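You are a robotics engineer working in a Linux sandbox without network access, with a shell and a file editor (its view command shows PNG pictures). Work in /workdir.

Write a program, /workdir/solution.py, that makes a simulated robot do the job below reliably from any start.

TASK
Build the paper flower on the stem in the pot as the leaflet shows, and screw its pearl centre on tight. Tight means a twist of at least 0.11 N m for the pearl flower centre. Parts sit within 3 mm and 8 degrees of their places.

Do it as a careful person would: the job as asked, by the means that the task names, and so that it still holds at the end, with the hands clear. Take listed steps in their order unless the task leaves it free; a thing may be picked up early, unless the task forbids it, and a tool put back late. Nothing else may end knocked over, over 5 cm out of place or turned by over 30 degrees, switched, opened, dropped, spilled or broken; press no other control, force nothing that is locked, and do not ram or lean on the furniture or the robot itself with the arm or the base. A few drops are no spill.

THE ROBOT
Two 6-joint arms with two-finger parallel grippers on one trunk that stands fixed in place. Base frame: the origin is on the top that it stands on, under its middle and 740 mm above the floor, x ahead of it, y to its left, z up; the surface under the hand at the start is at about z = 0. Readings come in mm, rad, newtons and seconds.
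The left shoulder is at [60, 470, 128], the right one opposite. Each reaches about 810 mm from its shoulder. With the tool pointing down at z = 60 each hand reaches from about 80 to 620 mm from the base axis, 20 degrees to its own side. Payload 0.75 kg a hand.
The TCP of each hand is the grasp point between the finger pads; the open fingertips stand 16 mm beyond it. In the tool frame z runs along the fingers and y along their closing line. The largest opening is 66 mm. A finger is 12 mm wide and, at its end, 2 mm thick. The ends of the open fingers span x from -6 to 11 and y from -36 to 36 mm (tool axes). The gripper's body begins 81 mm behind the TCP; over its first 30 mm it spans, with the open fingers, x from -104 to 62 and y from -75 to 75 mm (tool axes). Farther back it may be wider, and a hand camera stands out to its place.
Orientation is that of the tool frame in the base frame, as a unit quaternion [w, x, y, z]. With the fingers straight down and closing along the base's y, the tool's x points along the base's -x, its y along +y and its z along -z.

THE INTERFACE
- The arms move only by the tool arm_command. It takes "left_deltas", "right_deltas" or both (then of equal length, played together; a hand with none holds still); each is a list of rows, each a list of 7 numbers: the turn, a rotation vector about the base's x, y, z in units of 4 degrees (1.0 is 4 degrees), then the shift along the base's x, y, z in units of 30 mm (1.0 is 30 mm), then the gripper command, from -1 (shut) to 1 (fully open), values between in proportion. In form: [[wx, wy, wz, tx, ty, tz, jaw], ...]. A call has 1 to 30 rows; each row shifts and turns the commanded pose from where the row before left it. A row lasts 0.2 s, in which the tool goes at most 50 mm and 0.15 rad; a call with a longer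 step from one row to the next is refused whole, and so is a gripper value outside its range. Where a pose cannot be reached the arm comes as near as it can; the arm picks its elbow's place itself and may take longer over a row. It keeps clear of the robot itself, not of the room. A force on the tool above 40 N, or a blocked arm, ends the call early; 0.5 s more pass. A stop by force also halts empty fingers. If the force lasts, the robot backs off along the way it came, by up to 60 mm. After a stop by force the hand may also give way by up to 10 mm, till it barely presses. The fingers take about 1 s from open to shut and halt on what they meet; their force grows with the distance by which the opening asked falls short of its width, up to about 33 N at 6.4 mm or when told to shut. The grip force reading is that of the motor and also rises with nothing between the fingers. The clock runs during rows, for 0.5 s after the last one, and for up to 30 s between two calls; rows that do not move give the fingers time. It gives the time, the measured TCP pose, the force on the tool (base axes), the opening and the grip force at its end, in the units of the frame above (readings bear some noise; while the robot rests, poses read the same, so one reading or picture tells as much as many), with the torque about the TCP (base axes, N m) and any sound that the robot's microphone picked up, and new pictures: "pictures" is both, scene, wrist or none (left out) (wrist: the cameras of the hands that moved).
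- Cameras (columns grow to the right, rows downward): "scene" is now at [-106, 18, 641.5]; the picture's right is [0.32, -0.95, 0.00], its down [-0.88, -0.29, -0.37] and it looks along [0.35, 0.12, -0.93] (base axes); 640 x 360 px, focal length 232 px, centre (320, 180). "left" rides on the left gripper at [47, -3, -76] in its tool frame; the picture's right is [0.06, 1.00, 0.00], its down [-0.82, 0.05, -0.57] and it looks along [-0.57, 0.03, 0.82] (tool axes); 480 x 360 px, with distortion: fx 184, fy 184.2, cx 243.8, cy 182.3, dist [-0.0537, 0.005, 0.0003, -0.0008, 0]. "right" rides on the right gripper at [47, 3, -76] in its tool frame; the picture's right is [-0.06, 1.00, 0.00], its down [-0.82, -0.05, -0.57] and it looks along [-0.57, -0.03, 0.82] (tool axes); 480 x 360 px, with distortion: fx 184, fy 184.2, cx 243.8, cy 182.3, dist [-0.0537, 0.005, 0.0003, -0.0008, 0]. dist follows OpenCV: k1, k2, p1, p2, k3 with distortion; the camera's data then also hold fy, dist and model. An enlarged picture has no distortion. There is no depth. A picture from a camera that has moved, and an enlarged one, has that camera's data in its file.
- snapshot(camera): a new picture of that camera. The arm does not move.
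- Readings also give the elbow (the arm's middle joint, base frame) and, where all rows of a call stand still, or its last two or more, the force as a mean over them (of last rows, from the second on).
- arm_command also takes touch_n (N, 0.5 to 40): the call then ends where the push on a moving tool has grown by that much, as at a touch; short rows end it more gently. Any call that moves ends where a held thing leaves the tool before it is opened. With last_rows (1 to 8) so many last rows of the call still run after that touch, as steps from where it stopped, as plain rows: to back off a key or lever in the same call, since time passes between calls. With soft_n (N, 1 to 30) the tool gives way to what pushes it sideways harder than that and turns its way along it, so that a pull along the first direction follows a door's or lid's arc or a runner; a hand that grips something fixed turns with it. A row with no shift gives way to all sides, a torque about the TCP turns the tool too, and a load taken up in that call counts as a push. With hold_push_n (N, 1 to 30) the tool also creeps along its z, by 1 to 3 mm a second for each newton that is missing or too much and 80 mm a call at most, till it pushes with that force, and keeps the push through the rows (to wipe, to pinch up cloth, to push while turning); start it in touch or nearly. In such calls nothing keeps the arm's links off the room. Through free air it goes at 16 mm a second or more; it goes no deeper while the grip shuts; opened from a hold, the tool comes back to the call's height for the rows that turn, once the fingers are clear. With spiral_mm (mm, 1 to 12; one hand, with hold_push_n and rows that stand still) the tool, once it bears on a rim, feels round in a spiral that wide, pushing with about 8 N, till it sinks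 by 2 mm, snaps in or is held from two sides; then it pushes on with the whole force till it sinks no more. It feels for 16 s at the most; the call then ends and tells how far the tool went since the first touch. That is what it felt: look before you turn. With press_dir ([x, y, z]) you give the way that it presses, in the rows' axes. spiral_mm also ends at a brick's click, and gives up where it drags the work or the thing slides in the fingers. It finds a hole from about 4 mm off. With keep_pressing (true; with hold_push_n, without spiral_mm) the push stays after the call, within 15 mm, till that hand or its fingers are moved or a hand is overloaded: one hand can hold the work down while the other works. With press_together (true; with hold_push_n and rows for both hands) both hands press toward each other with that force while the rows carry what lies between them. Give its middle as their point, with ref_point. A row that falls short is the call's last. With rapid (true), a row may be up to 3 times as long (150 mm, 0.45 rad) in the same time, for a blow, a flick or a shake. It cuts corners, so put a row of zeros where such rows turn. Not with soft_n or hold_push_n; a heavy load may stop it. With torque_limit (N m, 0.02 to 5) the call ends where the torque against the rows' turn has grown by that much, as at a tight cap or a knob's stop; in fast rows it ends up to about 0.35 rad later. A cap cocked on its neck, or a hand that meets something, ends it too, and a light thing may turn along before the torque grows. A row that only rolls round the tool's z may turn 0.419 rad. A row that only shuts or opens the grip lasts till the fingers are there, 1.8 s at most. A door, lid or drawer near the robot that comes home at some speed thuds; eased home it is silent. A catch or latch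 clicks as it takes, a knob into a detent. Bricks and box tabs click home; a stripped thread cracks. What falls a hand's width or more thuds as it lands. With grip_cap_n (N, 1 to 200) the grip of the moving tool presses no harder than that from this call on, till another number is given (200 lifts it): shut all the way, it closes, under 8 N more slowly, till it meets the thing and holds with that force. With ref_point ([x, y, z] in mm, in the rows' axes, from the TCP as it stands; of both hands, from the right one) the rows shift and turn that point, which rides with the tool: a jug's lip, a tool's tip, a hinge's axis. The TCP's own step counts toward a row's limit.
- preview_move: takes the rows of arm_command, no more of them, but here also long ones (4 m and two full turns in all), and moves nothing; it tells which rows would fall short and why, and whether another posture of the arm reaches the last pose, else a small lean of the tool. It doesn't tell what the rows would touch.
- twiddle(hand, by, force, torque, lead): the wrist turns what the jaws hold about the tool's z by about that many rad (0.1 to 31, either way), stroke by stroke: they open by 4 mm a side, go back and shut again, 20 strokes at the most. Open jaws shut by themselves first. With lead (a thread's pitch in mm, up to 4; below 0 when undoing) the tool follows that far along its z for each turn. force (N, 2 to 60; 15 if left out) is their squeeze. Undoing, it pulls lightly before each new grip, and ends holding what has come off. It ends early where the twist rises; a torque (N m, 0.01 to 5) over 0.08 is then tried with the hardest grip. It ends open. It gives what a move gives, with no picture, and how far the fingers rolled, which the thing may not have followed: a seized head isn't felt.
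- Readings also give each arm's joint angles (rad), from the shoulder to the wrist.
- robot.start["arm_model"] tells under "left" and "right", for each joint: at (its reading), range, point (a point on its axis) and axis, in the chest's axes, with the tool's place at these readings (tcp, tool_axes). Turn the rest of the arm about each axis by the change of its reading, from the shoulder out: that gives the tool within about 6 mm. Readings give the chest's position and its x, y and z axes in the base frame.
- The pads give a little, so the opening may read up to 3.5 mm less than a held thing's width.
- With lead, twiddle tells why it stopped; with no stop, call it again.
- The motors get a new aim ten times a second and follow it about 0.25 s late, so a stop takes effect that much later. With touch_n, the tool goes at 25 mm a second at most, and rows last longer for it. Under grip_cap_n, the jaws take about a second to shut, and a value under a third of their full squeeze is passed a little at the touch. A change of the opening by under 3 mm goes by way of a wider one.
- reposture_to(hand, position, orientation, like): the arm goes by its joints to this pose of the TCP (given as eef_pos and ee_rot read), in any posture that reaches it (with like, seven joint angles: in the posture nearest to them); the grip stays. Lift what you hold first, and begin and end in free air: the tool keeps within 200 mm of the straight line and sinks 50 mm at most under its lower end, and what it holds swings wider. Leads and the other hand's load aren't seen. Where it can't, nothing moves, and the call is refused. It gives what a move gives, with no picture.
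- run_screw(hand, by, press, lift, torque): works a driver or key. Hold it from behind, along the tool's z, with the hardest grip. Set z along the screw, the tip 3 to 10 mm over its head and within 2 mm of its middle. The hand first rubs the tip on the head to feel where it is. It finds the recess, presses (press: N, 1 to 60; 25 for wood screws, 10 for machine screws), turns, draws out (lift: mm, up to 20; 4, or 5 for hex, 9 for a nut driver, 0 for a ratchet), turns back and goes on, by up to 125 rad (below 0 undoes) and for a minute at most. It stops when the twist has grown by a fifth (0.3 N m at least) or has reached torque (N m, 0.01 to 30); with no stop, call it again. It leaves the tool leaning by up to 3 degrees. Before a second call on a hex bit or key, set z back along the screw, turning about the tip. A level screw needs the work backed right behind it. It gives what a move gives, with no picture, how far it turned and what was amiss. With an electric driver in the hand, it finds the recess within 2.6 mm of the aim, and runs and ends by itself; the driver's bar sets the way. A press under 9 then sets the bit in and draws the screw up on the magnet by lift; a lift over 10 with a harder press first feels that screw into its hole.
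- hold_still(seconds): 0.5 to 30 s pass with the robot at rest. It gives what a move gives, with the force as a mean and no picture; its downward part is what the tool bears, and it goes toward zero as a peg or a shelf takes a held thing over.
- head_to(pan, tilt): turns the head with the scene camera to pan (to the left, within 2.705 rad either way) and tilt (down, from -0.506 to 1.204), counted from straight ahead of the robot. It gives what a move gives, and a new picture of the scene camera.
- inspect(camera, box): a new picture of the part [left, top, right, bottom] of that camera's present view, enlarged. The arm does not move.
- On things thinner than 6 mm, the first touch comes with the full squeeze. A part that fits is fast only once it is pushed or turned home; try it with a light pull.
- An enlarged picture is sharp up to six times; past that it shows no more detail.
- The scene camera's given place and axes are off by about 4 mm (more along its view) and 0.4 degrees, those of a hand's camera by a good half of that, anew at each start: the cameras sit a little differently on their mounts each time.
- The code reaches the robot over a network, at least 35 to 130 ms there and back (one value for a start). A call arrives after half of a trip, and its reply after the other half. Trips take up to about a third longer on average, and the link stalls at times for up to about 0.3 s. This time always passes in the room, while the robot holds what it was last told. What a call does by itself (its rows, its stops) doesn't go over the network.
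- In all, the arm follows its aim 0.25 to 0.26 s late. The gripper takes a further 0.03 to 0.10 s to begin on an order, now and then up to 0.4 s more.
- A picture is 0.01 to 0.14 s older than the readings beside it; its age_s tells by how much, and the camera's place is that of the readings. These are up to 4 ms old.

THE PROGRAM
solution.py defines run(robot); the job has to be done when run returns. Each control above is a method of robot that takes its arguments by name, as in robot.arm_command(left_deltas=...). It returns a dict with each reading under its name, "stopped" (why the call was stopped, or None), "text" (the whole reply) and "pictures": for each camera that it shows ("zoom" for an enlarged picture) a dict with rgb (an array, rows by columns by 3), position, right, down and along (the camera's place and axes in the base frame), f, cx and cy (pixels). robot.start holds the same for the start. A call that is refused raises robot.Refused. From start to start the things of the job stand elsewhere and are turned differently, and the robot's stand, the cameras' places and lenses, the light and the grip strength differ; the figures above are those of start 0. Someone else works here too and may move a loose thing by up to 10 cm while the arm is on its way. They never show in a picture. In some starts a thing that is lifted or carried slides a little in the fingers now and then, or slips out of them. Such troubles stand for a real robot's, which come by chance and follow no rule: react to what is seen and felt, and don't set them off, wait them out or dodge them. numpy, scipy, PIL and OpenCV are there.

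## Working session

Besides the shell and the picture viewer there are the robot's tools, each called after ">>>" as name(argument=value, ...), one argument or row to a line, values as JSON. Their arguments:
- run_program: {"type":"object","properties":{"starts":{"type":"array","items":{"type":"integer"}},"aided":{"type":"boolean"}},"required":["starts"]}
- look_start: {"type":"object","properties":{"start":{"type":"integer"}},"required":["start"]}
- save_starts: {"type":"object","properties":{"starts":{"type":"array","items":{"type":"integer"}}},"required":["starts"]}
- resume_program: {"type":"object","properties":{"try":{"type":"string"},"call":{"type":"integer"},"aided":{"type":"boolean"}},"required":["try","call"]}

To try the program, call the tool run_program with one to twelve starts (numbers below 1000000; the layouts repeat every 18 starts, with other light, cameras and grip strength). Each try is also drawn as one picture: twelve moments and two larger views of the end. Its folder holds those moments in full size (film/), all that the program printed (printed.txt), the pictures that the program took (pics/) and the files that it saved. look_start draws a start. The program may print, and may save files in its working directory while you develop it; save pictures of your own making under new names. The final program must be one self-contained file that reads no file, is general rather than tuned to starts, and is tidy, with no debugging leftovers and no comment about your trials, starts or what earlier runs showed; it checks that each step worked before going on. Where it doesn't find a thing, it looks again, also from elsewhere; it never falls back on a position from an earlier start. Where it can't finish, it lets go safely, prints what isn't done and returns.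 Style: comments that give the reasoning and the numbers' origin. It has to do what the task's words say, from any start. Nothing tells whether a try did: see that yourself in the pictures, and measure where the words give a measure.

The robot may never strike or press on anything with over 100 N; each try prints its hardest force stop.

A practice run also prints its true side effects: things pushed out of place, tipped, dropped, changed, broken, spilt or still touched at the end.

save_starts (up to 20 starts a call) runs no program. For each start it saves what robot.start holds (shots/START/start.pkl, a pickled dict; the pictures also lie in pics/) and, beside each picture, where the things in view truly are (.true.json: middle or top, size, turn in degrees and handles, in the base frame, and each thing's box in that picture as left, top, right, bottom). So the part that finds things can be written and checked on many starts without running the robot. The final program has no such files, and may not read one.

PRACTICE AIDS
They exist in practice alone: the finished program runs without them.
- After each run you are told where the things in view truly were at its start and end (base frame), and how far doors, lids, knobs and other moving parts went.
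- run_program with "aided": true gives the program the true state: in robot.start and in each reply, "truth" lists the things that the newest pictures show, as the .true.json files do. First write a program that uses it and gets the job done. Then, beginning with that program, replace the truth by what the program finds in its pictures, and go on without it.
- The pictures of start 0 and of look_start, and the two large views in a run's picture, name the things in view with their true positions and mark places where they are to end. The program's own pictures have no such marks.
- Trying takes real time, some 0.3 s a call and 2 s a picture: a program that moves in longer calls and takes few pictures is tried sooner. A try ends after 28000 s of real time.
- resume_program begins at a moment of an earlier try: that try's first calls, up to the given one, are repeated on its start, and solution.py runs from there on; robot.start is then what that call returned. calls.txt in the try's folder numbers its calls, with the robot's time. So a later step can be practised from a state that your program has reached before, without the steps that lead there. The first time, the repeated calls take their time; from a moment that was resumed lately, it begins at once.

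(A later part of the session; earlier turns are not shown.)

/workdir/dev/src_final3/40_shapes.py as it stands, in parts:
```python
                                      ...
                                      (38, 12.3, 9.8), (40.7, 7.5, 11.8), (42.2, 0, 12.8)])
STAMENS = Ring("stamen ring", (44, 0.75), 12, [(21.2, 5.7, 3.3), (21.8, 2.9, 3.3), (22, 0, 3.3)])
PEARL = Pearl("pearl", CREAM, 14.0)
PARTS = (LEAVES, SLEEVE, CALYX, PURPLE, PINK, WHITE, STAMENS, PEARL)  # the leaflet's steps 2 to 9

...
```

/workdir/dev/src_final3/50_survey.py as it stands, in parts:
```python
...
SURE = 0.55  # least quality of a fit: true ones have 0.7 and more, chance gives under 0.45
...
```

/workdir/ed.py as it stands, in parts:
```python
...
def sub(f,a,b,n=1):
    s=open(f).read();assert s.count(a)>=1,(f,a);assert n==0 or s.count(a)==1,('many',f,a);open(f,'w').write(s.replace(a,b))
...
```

View /workdir/runs/069_start78/film.png

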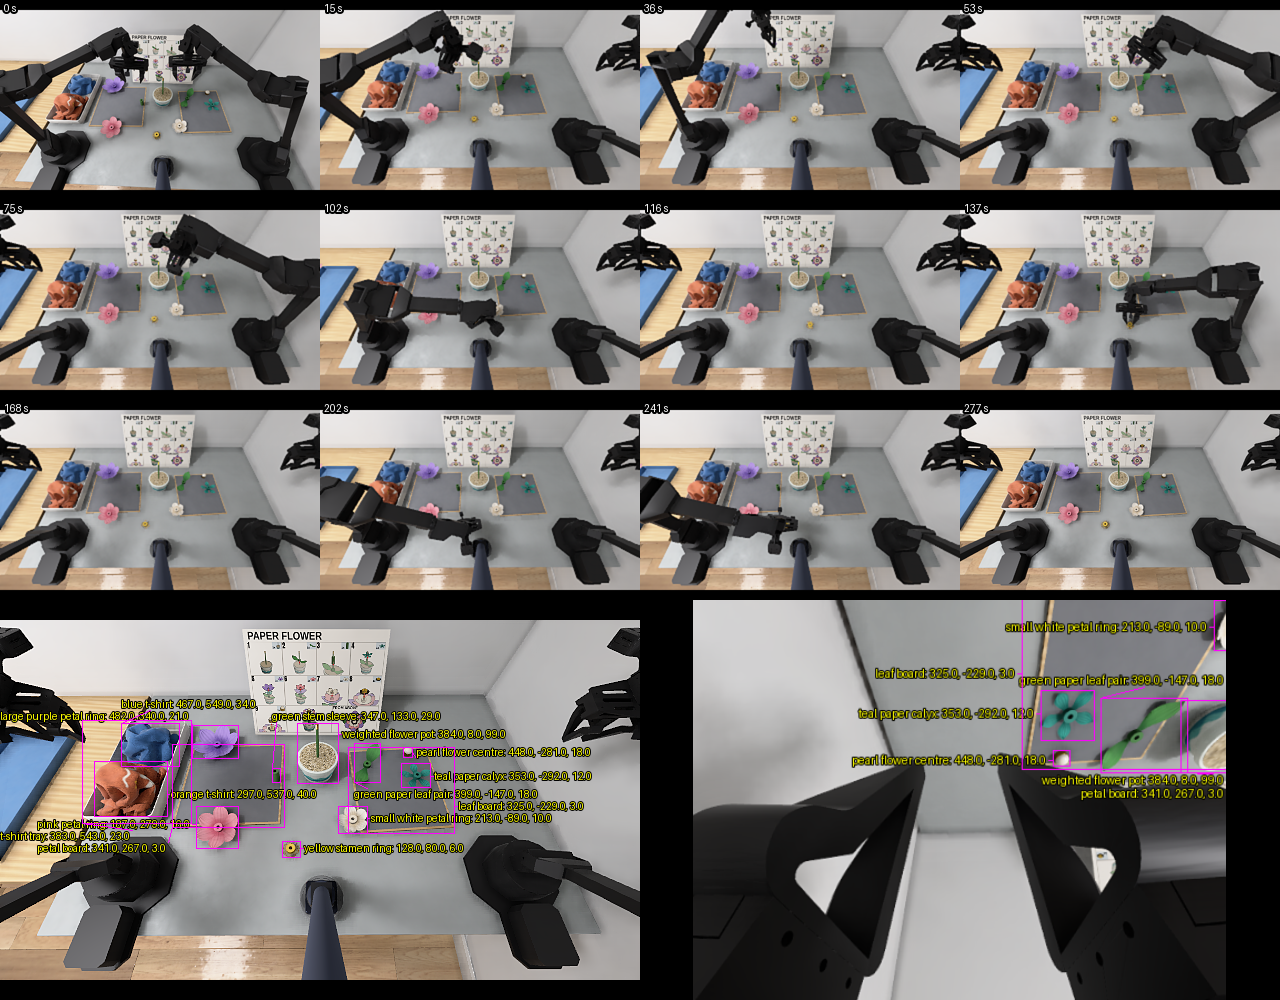

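```bash
cd /workdir && grep -n "fold" src/*.py; sed -n 50,62p src/40_shapes.py; sed -n 112,135p src/40_shapes.py; echo; for T in runs/0{49,57,59,67}_start*/trace.txt; do awk '/rec scene/{y=$0; sub(/.*yaw /,"",y); sub(/ .*/,"",y); if($0 ~ /q(0\.[6-9]|1\.)/) last=y} /choose_grip [a-z]+ .*(left|right)/{f=1; y0=last; nm=$4} f&&/fit 3/{y=$0; sub(/.*yaw /,"",y); sub(/ .*/,"",y); d=(y-y0+540)%360-180; print nm, d; f=0}' $T; done | awk '{d=$2<0?-$2:$2; s[$1]+=d; n[$1]++; if(d>m[$1]) m[$1]=d} END{for(k in s) print k, n[k], s[k]/n[k], m[k]}'
```

```text
src/20_calib.py:299:        misses = [np.tile(apply(self.mount(hand, x), point) - FINGERTIPS, 9) / 0.6  # ninefold, as it is no outlier
src/30_motion.py:153:            gap = np.minimum(gap, 3 * (apart.min(-1) - balls[..., k, 3]))  # known well, so it counts threefold
src/40_shapes.py:59:    fold = 1  # it looks the same so many times in a turn
src/40_shapes.py:94:    def __init__(self, name, colour, fold, edge):
src/40_shapes.py:96:        self.fold, self.cell = fold, 1.0 + self.span / 80
src/40_shapes.py:97:        spline, shares = CubicSpline(np.linspace(0, 1, len(edge)), edge), np.linspace(0.05, 0.92, 48 // fold)
src/40_shapes.py:98:        spokes = turn(2, np.arange(fold) * 2 * np.pi / fold)
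src/40_shapes.py:103:        self.balls = np.r_[[[0, 0, 4, 14]], np.c_[blades, np.full(2 * fold, width)]]
src/40_shapes.py:114:                for yaw in np.arange(0, 360 / self.fold, 10) * DEG]
src/40_shapes.py:118:    radius, height, fold = 10.0, 45.0, 360
src/40_shapes.py:133:    radius, height, fold, cell = 13.5, 13.6, 12, 0.8
src/50_survey.py:100:            yaws = np.arange(0, 360 / shape.fold, 8) * DEG
src/60_job.py:98:            pose = fit.pose @ turn(2, wrap(spin, 2 * np.pi / part.fold) - spin)
src/60_job.py:250:            return self.survey.leaf_yaw + TURNS[part] + np.arange(part.fold) * 2 * np.pi / part.fold
src/60_job.py:325:        return wrap(yaw_of(pose) - self.yaws_for(part)[0], 2 * np.pi / part.fold)
def tilts(angle, count):
    """Tilts by that angle toward so many sides."""
    return [turn(2, heading) @ turn(1, angle) @ turn(2, -heading) for heading in np.arange(count) * 2 * np.pi / count]


class Part:
    """A loose part. Its own z runs up its hole, from the lower face."""

    radius = height = 12.0  # of the hub, by which it is held
    fold = 1  # it looks the same so many times in a turn
    cell = 1.2  # grain of the coarse search (mm)

    def __init__(self, name, colour, span):
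    def attitudes(self):
        return [lean @ turn(2, yaw) for lean in [np.eye(4), turn(0, np.pi)] + tilts(16 * DEG, 6)
                for yaw in np.arange(0, 360 / self.fold, 10) * DEG]


class Sleeve(Part):
    radius, height, fold = 10.0, 45.0, 360
    balls = np.array([[0, 0, z, 13] for z in (8, 22, 37)], float)

    def lines(self, eye):
        face = self.end_face(eye)  # it is brighter than the wall, but not than the bench behind it
        return (face[:1] + [piece(edge, edge.points[:, :2] @ eye[:2] > 200) for edge in face[1:]]
                + [silhouette(lathe([(10, 0), (10, 45)]), eye, 70, self.colour, 0.2)])

    def attitudes(self):
        return [np.eye(4)] + tilts(15 * DEG, 6) + tilts(90 * DEG, 24)[:12]


class Pearl(Part):
    """A white dome on a twelve-sided gold band. Its y runs across two of the flats."""

    radius, height, fold, cell = 13.5, 13.6, 12, 0.8
    balls = np.array([[0, 0, 10, 17]], float)
    BAND = apply(turn(2, 15 * DEG), lathe([(13.2, 0), (14, 0.8), (14, height)], 12))

purple 23 0.308696 2.7
calyx 21 0.0904762 0.3
white 20 2.57 48.6
pink 20 0.195 0.7
pick 4 11.075 24.2
leaf 20 0.23 0.6
stamen 23 17.8913 91.3
sleeve 20 18.61 44
```

```bash
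cd /workdir && cat > e_.py <<'E'
from ed import *
sub('src/40_shapes.py','''(21.8, 2.9, 3.3), (22, 0, 3.3)])
''','''(21.8, 2.9, 3.3), (22, 0, 3.3)])
STAMENS.fold = 360  # those twelve arcs make a plain circle
''')
E
./py e_.py; for T in runs/0{49,57,59,67}_start*/trace.txt; do awk '/STATE 5/{f=1} f&&/rec scene Covered/{q=$6; sub(/q/,"",q); z=$0; sub(/\] ax.*/,"",z); sub(/ +$/,"",z); sub(/.* /,"",z); k=(z<149?"purple":z<161?"pink":"white"); if(!(k in m)||q<m[k]) m[k]=q} END{printf "%s/%s/%s  ", m["purple"], m["pink"], m["white"]}' $T; done; echo; sed -n 60,291p src/50_survey.py
```

```text
0.60/0.96/0.62  0.65/0.93/0.62  0.65/1.00/0.50  0.67/0.95/0.51  0.58/0.99/0.48  0.66/0.89/0.56  0.67/1.00/0.46  0.65/1.00/0.50  0.64/0.95/0.55  0.66/0.86/0.89  0.71/0.85/0.85  0.68/0.96/0.60  0.61/0.94/0.25  0.66/0.86/0.90  0.66/0.95/0.56  0.66/0.91/0.60  0.69/0.89/0.64  0.62/0.85/0.92  0.65/0.86/0.86  0.61/0.88/0.91  
                    if arm.hand not in calibration.fingertips:
                        self.sight_fingers(arm)
                    good += calibration.add(self.eyes.snapshot(arm.hand))
            if good < 6:
                raise Setback(f"the {arm.hand} hand's camera does not make out the boards")
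            arm.park()

    def sight_fingers(self, arm):
        """Where the fingertips show in the picture fixes the camera's seat on the hand."""
        view = self.eyes.zoom_on(arm.hand, apply(arm.tool, FINGERTIPS), arm.width / 2 + 10)
        fit = fit_outline([view], Fingers(arm.width), arm.tool, [0.003] * 3 + [3] * 3, (8, 4, 1.5, 0.6))
        if fit.quality > SURE:
            self.calibration.fingertips[arm.hand] = apply(inverse(view.pose) @ fit.pose, FINGERTIPS)

    def bench_views(self):
        if not self.overview:
            self.overview = [self.eyes.zoom("scene", list(itertools.product(xs, ys, [0])))
                             for xs in ((-40, 320), (260, 620)) for ys in ((-560, 10), (-50, 480))]
        return self.overview

    def find_leaflet(self):
        """By the purple in its pictures: steps 5 and 7 and the ring of the view from above."""
        view = self.eyes.zoom("scene", list(itertools.product((470, 640), (-470, 300), (0, 200))))
        purple = blur(view.layer((PURPLE.colour[0], 0.25)), 3)
        rings = [(-126, 42, 28, 3), (-126, 42, 14, -2), (-126, 42, 40, -1), (152, 143, 7, 1), (-50, 103, 7, 0.3)]
        points = np.concatenate([circle(radius, 0, 8)[:, ::-1] + [0, y, z] for y, z, radius, _ in rings])
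        weights = np.repeat([weight for *_, weight in rings], 8) / 8
        x, y, yaw = np.meshgrid(np.arange(440, 640, 5), np.arange(-340, 200, 5), np.arange(-15, 16, 1.5) * DEG)
        poses = shift(x.ravel(), y.ravel()) @ turn(2, yaw.ravel()) @ LEAFLET_STAND
        scores = np.concatenate([sample(purple, view.project(apply(batch, points))) @ weights
                                 for batch in np.array_split(poses, 20)])
        if scores.max() < 0.4:
            raise Setback("the leaflet is not to be seen")
        self.room.leaflet = poses[scores.argmax()]

    def guesses(self, shape, point):
        """The poses that the shape may have near this point, and their spread."""
        if shape is POT:
            return [shift(*point[:2])], UPRIGHT
        if shape in self.stack:
            yaws = np.arange(0, 360 / shape.fold, 8) * DEG
            return list(shift(*point[:2], seat_of(shape)) @ turn(2, yaws)), UPRIGHT
        spot = shift(*point[:2], self.calibration.floor(point))
        return [spot @ shape.lying(attitude) for attitude in shape.attitudes()], LOOSE

    def sight(self, camera, shape, point):
        """A close look for the shape near this point."""
        poses, spread = self.guesses(shape, point)
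        radius = 130 if shape is POT else 1.2 * shape.span + 25
        view = self.eyes.zoom_on(camera, apply(poses[0], shape.middle), radius)
        shown = Covered(shape) if shape in self.stack[:-1] else shape
        return recognise(view, shown, poses, 15 + shape.span / 3, spread)

    def examine(self, camera, shape, point):
        sighting = self.sight(camera, shape, point)
        return sighting if sighting.quality > SURE else None

    def search(self, views, shape):
        """Examine the likeliest places in these views, best first."""
        loose = shape is not POT and shape not in self.stack
        grid = level_grid(apply(self.guesses(shape, np.zeros(3))[0][0], shape.middle)[2])
        spots = np.concatenate([grid, np.zeros_like(grid[..., :1])], -1)[..., None, :]
        allowed = self.room.gap(spots, (*HANDS, shape) if loose else (*HANDS, *self.room.things)) > -3
        ranked, points = [], list(blobs(views, shape, grid, allowed, 6))
        if not loose and self.pot is not None:  # what lies on a ring spoils its patch of colour
            points += list(self.pot + circle(75, grid[0, 0, 2], 7))
        for point in points:
            view = min(views, key=lambda view: abs(view.project(point) / view.size - 0.5).max())
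            ranked.append(coarse_search(view, shape, self.guesses(shape, point)[0], 15 + shape.span / 2)[0])
        for guess in sorted(ranked, key=lambda guess: -guess.quality)[:3]:
            sighting = guess.quality > 0.15 and self.examine(guess.view.camera, shape, apply(guess.pose, shape.middle))
            if sighting:
                return sighting
        return None

    def look_at(self, arm, target, distance, slant, count=3):
        """Bring a hand's camera to that distance from the target, slant degrees (from, to) off the vertical.
        Of count random clear postures it takes the nearest. Tells whether it got there."""
        first, second = turn(2, self.random.uniform(-np.pi, np.pi, (2, 200)))
        tools = (shift(*target) @ first @ turn(1, self.random.uniform(*slant, 200) * DEG) @ second
                 @ shift(z=distance) @ turn(1, np.pi) @ shift(*-self.calibration.mount(arm.hand)[:3, 3]))
        postures = arm.joints_for(tools)
        postures = postures[arm.clearance(postures) > 25][:count]
        try:
            arm.travel(min(postures, key=lambda q: norm(q - arm.q), default=arm.q))
        except Setback:
            return False
        return len(postures) > 0

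    def sight_perched(self, part):
        """A part that was dropped may have landed on the soil, on the leaves or in the topmost petals."""
        levels = [SOIL_TOP, SOIL_TOP + 14] + [seat_of(part) + z for z in (0, 14, 28) if CALYX in self.stack]
        attitudes = part.attitudes() + [lean @ attitude for lean in tilts(35 * DEG, 8) for attitude in part.attitudes()
                                        if tilt_of(attitude) < DEG]
        view = self.eyes.zoom_on("scene", self.pot + UP * (levels[0] + levels[-1]) / 2, POT_RADIUS + part.span + 20)
        sightings = [recognise(view, part, [shift(*self.pot + UP * z) @ part.lying(attitude) for attitude in attitudes],
                               POT_RADIUS, PERCHED) for z in levels]
        return max(sightings, key=lambda sighting: sighting.quality)

    def glance(self, shape, last):
        """The head looks where the thing last was, then all over the bench, and on the flower."""
        sighting = last is not None and self.examine("scene", shape, last) or self.search(self.bench_views(), shape)
        if shape in self.handled and shape not in self.stack:
            perched = self.sight_perched(shape)
            if perched.quality > (sighting.quality if sighting else SURE):
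                return perched
        return sighting

    def find(self, shape, last):
        """If the head does not see the thing, the hands look for it from above."""
        sighting = self.glance(shape, last)
        spots = [[x, y, 0] for x in (440, 150) for y in (-20, -280, 260)]
        for spot in np.array(([] if last is None else [last] * 2) + spots, float):
            if sighting:
                break
            arm = self.room.arms["left" if spot[1] > 0 else "right"]
            if self.look_at(arm, spot * [1, 1, 0], 330, (0, 30)):
                sighting = self.search([self.eyes.snapshot(arm.hand)], shape)
            self.stand_back()
        if not sighting:
            raise Setback(f"the {shape.name} is nowhere to be seen")
        return sighting

    def find_part(self, part):
        sighting = self.find(part, self.places.get(part))
        self.note_part(part, sighting.pose)
        return sighting

    def note_part(self, part, pose):
        self.places[part] = apply(pose, part.middle)
        self.room.things[part] = np.array([[x, y, radius, 0, z + radius] for x, y, z, radius in part.balls_at(pose)])

    @property
    def thread(self):
        return Thread(seat_of(PARTS[len(self.stack)]))

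    def find_pot(self):
        """By the widest ring of petals on it or, before there is one, by its gravel. While the brass end
        of the stem stands out from what is round it, that tells the place best."""
        marker = PURPLE if PURPLE in self.stack else CALYX if CALYX in self.stack else POT
        self.note_pot(self.find(marker, self.pot).pose[:3, 3])
        if STAMENS not in self.stack:
            view = self.eyes.zoom_on("scene", self.pot + Thread.middle, 25)
            end = recognise(view, self.thread, [shift(*self.pot)], 9, [1e-4] * 3 + [2, 2, 0.01])
            if end.quality > SURE:
                self.note_pot(end.pose[:3, 3])
        if self.stack:
            self.sight_leaves()
            self.note_pot(self.pot)

    def sight_leaves(self):
        """Once petals hide half of their outline, that is up to 4 degrees off. From then on, the gravel tells
        how far the pot has turned since they showed in full."""
        view = self.eyes.zoom_on("scene", self.pot + UP * (SOIL_TOP + 10), LEAVES.span + 10)
        poses, _ = self.guesses(LEAVES, self.pot)
        leaves = recognise(view, Covered(LEAVES), poses, 4, [1e-4, 1e-4, 0.2, 0.5, 0.5, 0.01])
        if leaves.quality > 0.3:
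            self.leaf_yaw += wrap(yaw_of(leaves.pose) - self.leaf_yaw, np.pi)
        if PURPLE not in self.stack:
            self.uncovered = self.leaf_yaw, self.sight_gravel()
        else:
            yaw, gravel = self.uncovered
            self.leaf_yaw = yaw - self.pot_turn(gravel, yaw - self.leaf_yaw)

    def sight_gravel(self):
        """A plan of the soil in half-millimetre cells, in which only its grain is left."""
        view = self.eyes.zoom_on("scene", self.pot + POT.middle, POT_RADIUS + 15)
        steps = np.arange(-64, 64, 0.5)
        grid = np.stack(np.meshgrid(steps, steps, [SOIL_TOP]), -1)[:, :, 0]
        plan = sample(np.log(view.rgb.mean(2) + 20), view.project(self.pot + grid))
        grain = blur(plan, 1) - blur(plan, 4)
        return grain / np.sqrt(blur(grain ** 2, 8) + 0.001) * (norm(grid[..., :2], axis=-1) < SOIL_RADIUS - 2)

    def pot_turn(self, before, guess):
        """How far the pot has turned clockwise since that plan of its gravel was made; the guess, if it is hidden.
        The right turn scores up to 0.9, any other about 0.1."""
        now, size, degrees = self.sight_gravel(), len(before), round(guess / DEG) + np.arange(-20.0, 21)
        turned = (cv2.warpAffine(before, cv2.getRotationMatrix2D((size / 2, size / 2), angle, 1), (size, size))
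                  for angle in degrees)
        scores = [cv2.matchTemplate(now, plan[24:-24, 24:-24], cv2.TM_CCORR_NORMED).max() for plan in turned]
        return degrees[np.argmax(scores)] * DEG if max(scores) > 0.1 + np.median(scores) else guess

    def sight_topmost(self, camera):
        """The pose of the part that was put on last, if it shows in its place. One that hangs too high seems to
        stand off the stem by about as much; the pearl does so by 7 mm before it is screwed down."""
        part = self.stack[-1]
        sighting = self.sight(camera, part, self.pot)
        leeway = 5 + 7 * (part is PEARL) + 3 * (camera in HANDS)
        centred = norm((sighting.pose[:3, 3] - self.pot)[:2]) < leeway
        return sighting.pose if centred and sighting.quality > 0.42 else None  # other petals make a poor background

    def check_stack(self):
        """The same, by the head or else by a hand. If the part is not in its place, it counts as loose again."""
        try:
            self.find_pot()
            pose = self.sight_topmost("scene")
            for arm in self.room.arms.values():
                if pose is None and self.look_at(arm, self.pot + UP * seat_of(self.stack[-1]), 260, (20, 50)):
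                    pose = self.sight_topmost(arm.hand)
                    self.stand_back()
            if pose is None:
                raise Setback(f"the {self.stack[-1].name} is not in its place on the stem")
        except Setback:
            self.stack.pop()
            raise
        return pose

    def take_stock(self):
        """Where everything is now, for keeping clear of it. What the head misses is sought when its turn comes."""
        self.stand_back()
        self.find_leaflet()
        self.find_pot()
        for part in PARTS[len(self.stack):]:
            if all(arm.held is not part for arm in self.room.arms.values()):
                sighting = self.glance(part, self.places.get(part))
                if sighting:
                    self.note_part(part, sighting.pose)

    def note_pot(self, place, coming=()):
        """Its bulk is that of the flower so far, and of the parts that are about to come."""
        self.pot = place * [1, 1, 0]
        x, y, _ = place
        bloom = []
        for part in (*self.stack, *coming):
            seat = seat_of(part)
            if part is LEAVES and self.uncovered:
                balls = part.balls_at(shift(x, y, seat) @ turn(2, self.leaf_yaw))
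                bloom += [[*centre, radius, seat, z + radius] for *centre, z, radius in balls]
            else:
                bloom.append([x, y, part.span, seat, seat + (part.balls[:, 2] + part.balls[:, 3]).max()])
        pot = [[x, y, POT_RADIUS, 0, SOIL_TOP - 5], [x, y, STEM_RADIUS, 0, STEM_TOP]]  # fingers may touch the soil
        self.room.things.update(zip(FLOWER, (np.array(pot), np.reshape(bloom, (-1, 5)))))
```

```bash
cd /workdir && for d in runs/06[1-6]_start*; do [ -f $d/trace.txt ] && { echo -n "$d: "; grep "rec scene Covered" $d/trace.txt | awk '{q=$6; sub(/q/,"",q); p=$0; sub(/\] ax.*/,"",p); sub(/.*\[ */,"",p); split(p,a," +"); if(a[3]>130&&a[3]<149.5) printf "%s@%.0f,%.0f ", q,a[1],a[2]}' | cut -c1-700; echo; }; done
```

```text
runs/062_start80: 
runs/063_start80: 0.17@435,-13 0.54@377,-10 0.10@290,50 0.17@390,-52 0.51@377,-11 0.58@377,-10 0.17@404,31 0.59@377,-10 0.10@328,-11 0.57@377,-10 0.62@377,-10 0.65@378,-10 0.66@378,-10 0.62@377,-10 

runs/064_start80: 0.64@378,-10 

runs/065_start74: 0.70@392,6 

runs/066_start78: 0.71@386,9 
```

```bash
cd /workdir && grep -n "SURE =" src/*.py; for T in runs/0{49,57,59,67}_start*/trace.txt; do grep "rec scene Covered" $T | tail -4 | awk '{q=$6; sub(/q/,"",q); y=$0; sub(/.*yaw /,"",y); sub(/ .*/,"",y); Y[NR]=y; Q[NR]=q} END{printf "%s:%.0f  ", Q[4], (Y[4]-Y[1]+738)%36-18}'; done
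```

```text
src/50_survey.py:7:SURE = 0.55  # least quality of a fit: true ones have 0.7 and more, chance gives under 0.45
1.00:-2  1.00:-1  1.00:-2  0.92:-4  1.00:3  0.88:-2  0.98:-2  1.00:-2  1.00:0  0.89:-3  0.89:-1  1.00:-1  1.00:2  0.90:-1  0.92:-0  1.00:-2  0.99:-1  0.92:-1  0.90:-1  0.91:-1  
```

```bash
cd /workdir && cat > e_.py <<'E'
from ed import *
f='src/50_survey.py'
sub(f,'''chance gives under 0.45
''','''chance gives under 0.45
SURE_ON_STEM = 0.42  # petals hide one another, and make a poor background
''')
sub(f,'''        return sighting if sighting.quality > SURE else None
''','''        return sighting if sighting.quality > (SURE_ON_STEM if shape in self.stack else SURE) else None
''')
sub(f,'''sighting.quality > 0.42 else None  # other petals make a poor background''','''sighting.quality > SURE_ON_STEM else None''')
E
./py e_.py; diff -r dev/src_final3 src; awk 'length>120' src/*.py; cat src/*.py > solution.py && ./py -m py_compile solution.py; md5sum solution.py; cp solution.py dev/final4.py; cp -r src dev/src_final4; cat src/00_head.py
```

```text
diff -r dev/src_final3/40_shapes.py src/40_shapes.py
220a221
> STAMENS.fold = 360  # those twelve arcs make a plain circle
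diff -r dev/src_final3/50_survey.py src/50_survey.py
7a8
> SURE_ON_STEM = 0.42  # petals hide one another, and make a poor background
115c116
<         return sighting if sighting.quality > SURE else None
---
>         return sighting if sighting.quality > (SURE_ON_STEM if shape in self.stack else SURE) else None
249c250
<         return sighting.pose if centred and sighting.quality > 0.42 else None  # other petals make a poor background
---
>         return sighting.pose if centred and sighting.quality > SURE_ON_STEM else None
diff -r dev/src_final3/60_job.py src/60_job.py
85c85,87
<         for height, radius in ((22, part.span + 20), (4 * isinstance(part, Ring), 30)):
---
>         # Over a ring the fingertips stop 4 mm short. The stamens stand 3.5 mm higher than petals do.
>         short = 4 * isinstance(part, Ring) + 3.5 * (part is STAMENS)
>         for height, radius in ((22, part.span + 20), (short, 30)):
c2c93bd6febaab03429551a16258daad  solution.py
"""Builds the paper flower on the stem in the pot, and screws its pearl centre on tight.

The holes leave half a millimetre round the stem, while the arms' readings are off by millimetres and degrees.
So nothing is done blind:

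1. All three cameras look at the two work boards, which calibrates the arms against the head (Calibration).
2. The head finds the pot and the parts by fitting their outlines. If it fails, the hands search (Survey).
3. In the leaflet's order, each part is taken by its hub, with the hand leaning so that its camera looks down
   the hole. The stem's brass end is sighted through that hole, and the part is fed onto it (Handling, Threading).
4. After each part the head checks its place and its turn, and a ring that is off is turned right (Job).
5. The pearl is run down its thread in strokes, and tightened till its twist is felt, or seen, to be enough (Screwing).

A step that fails its check raises a Setback. Then everything is looked at anew, and the step is tried again.
"""
```

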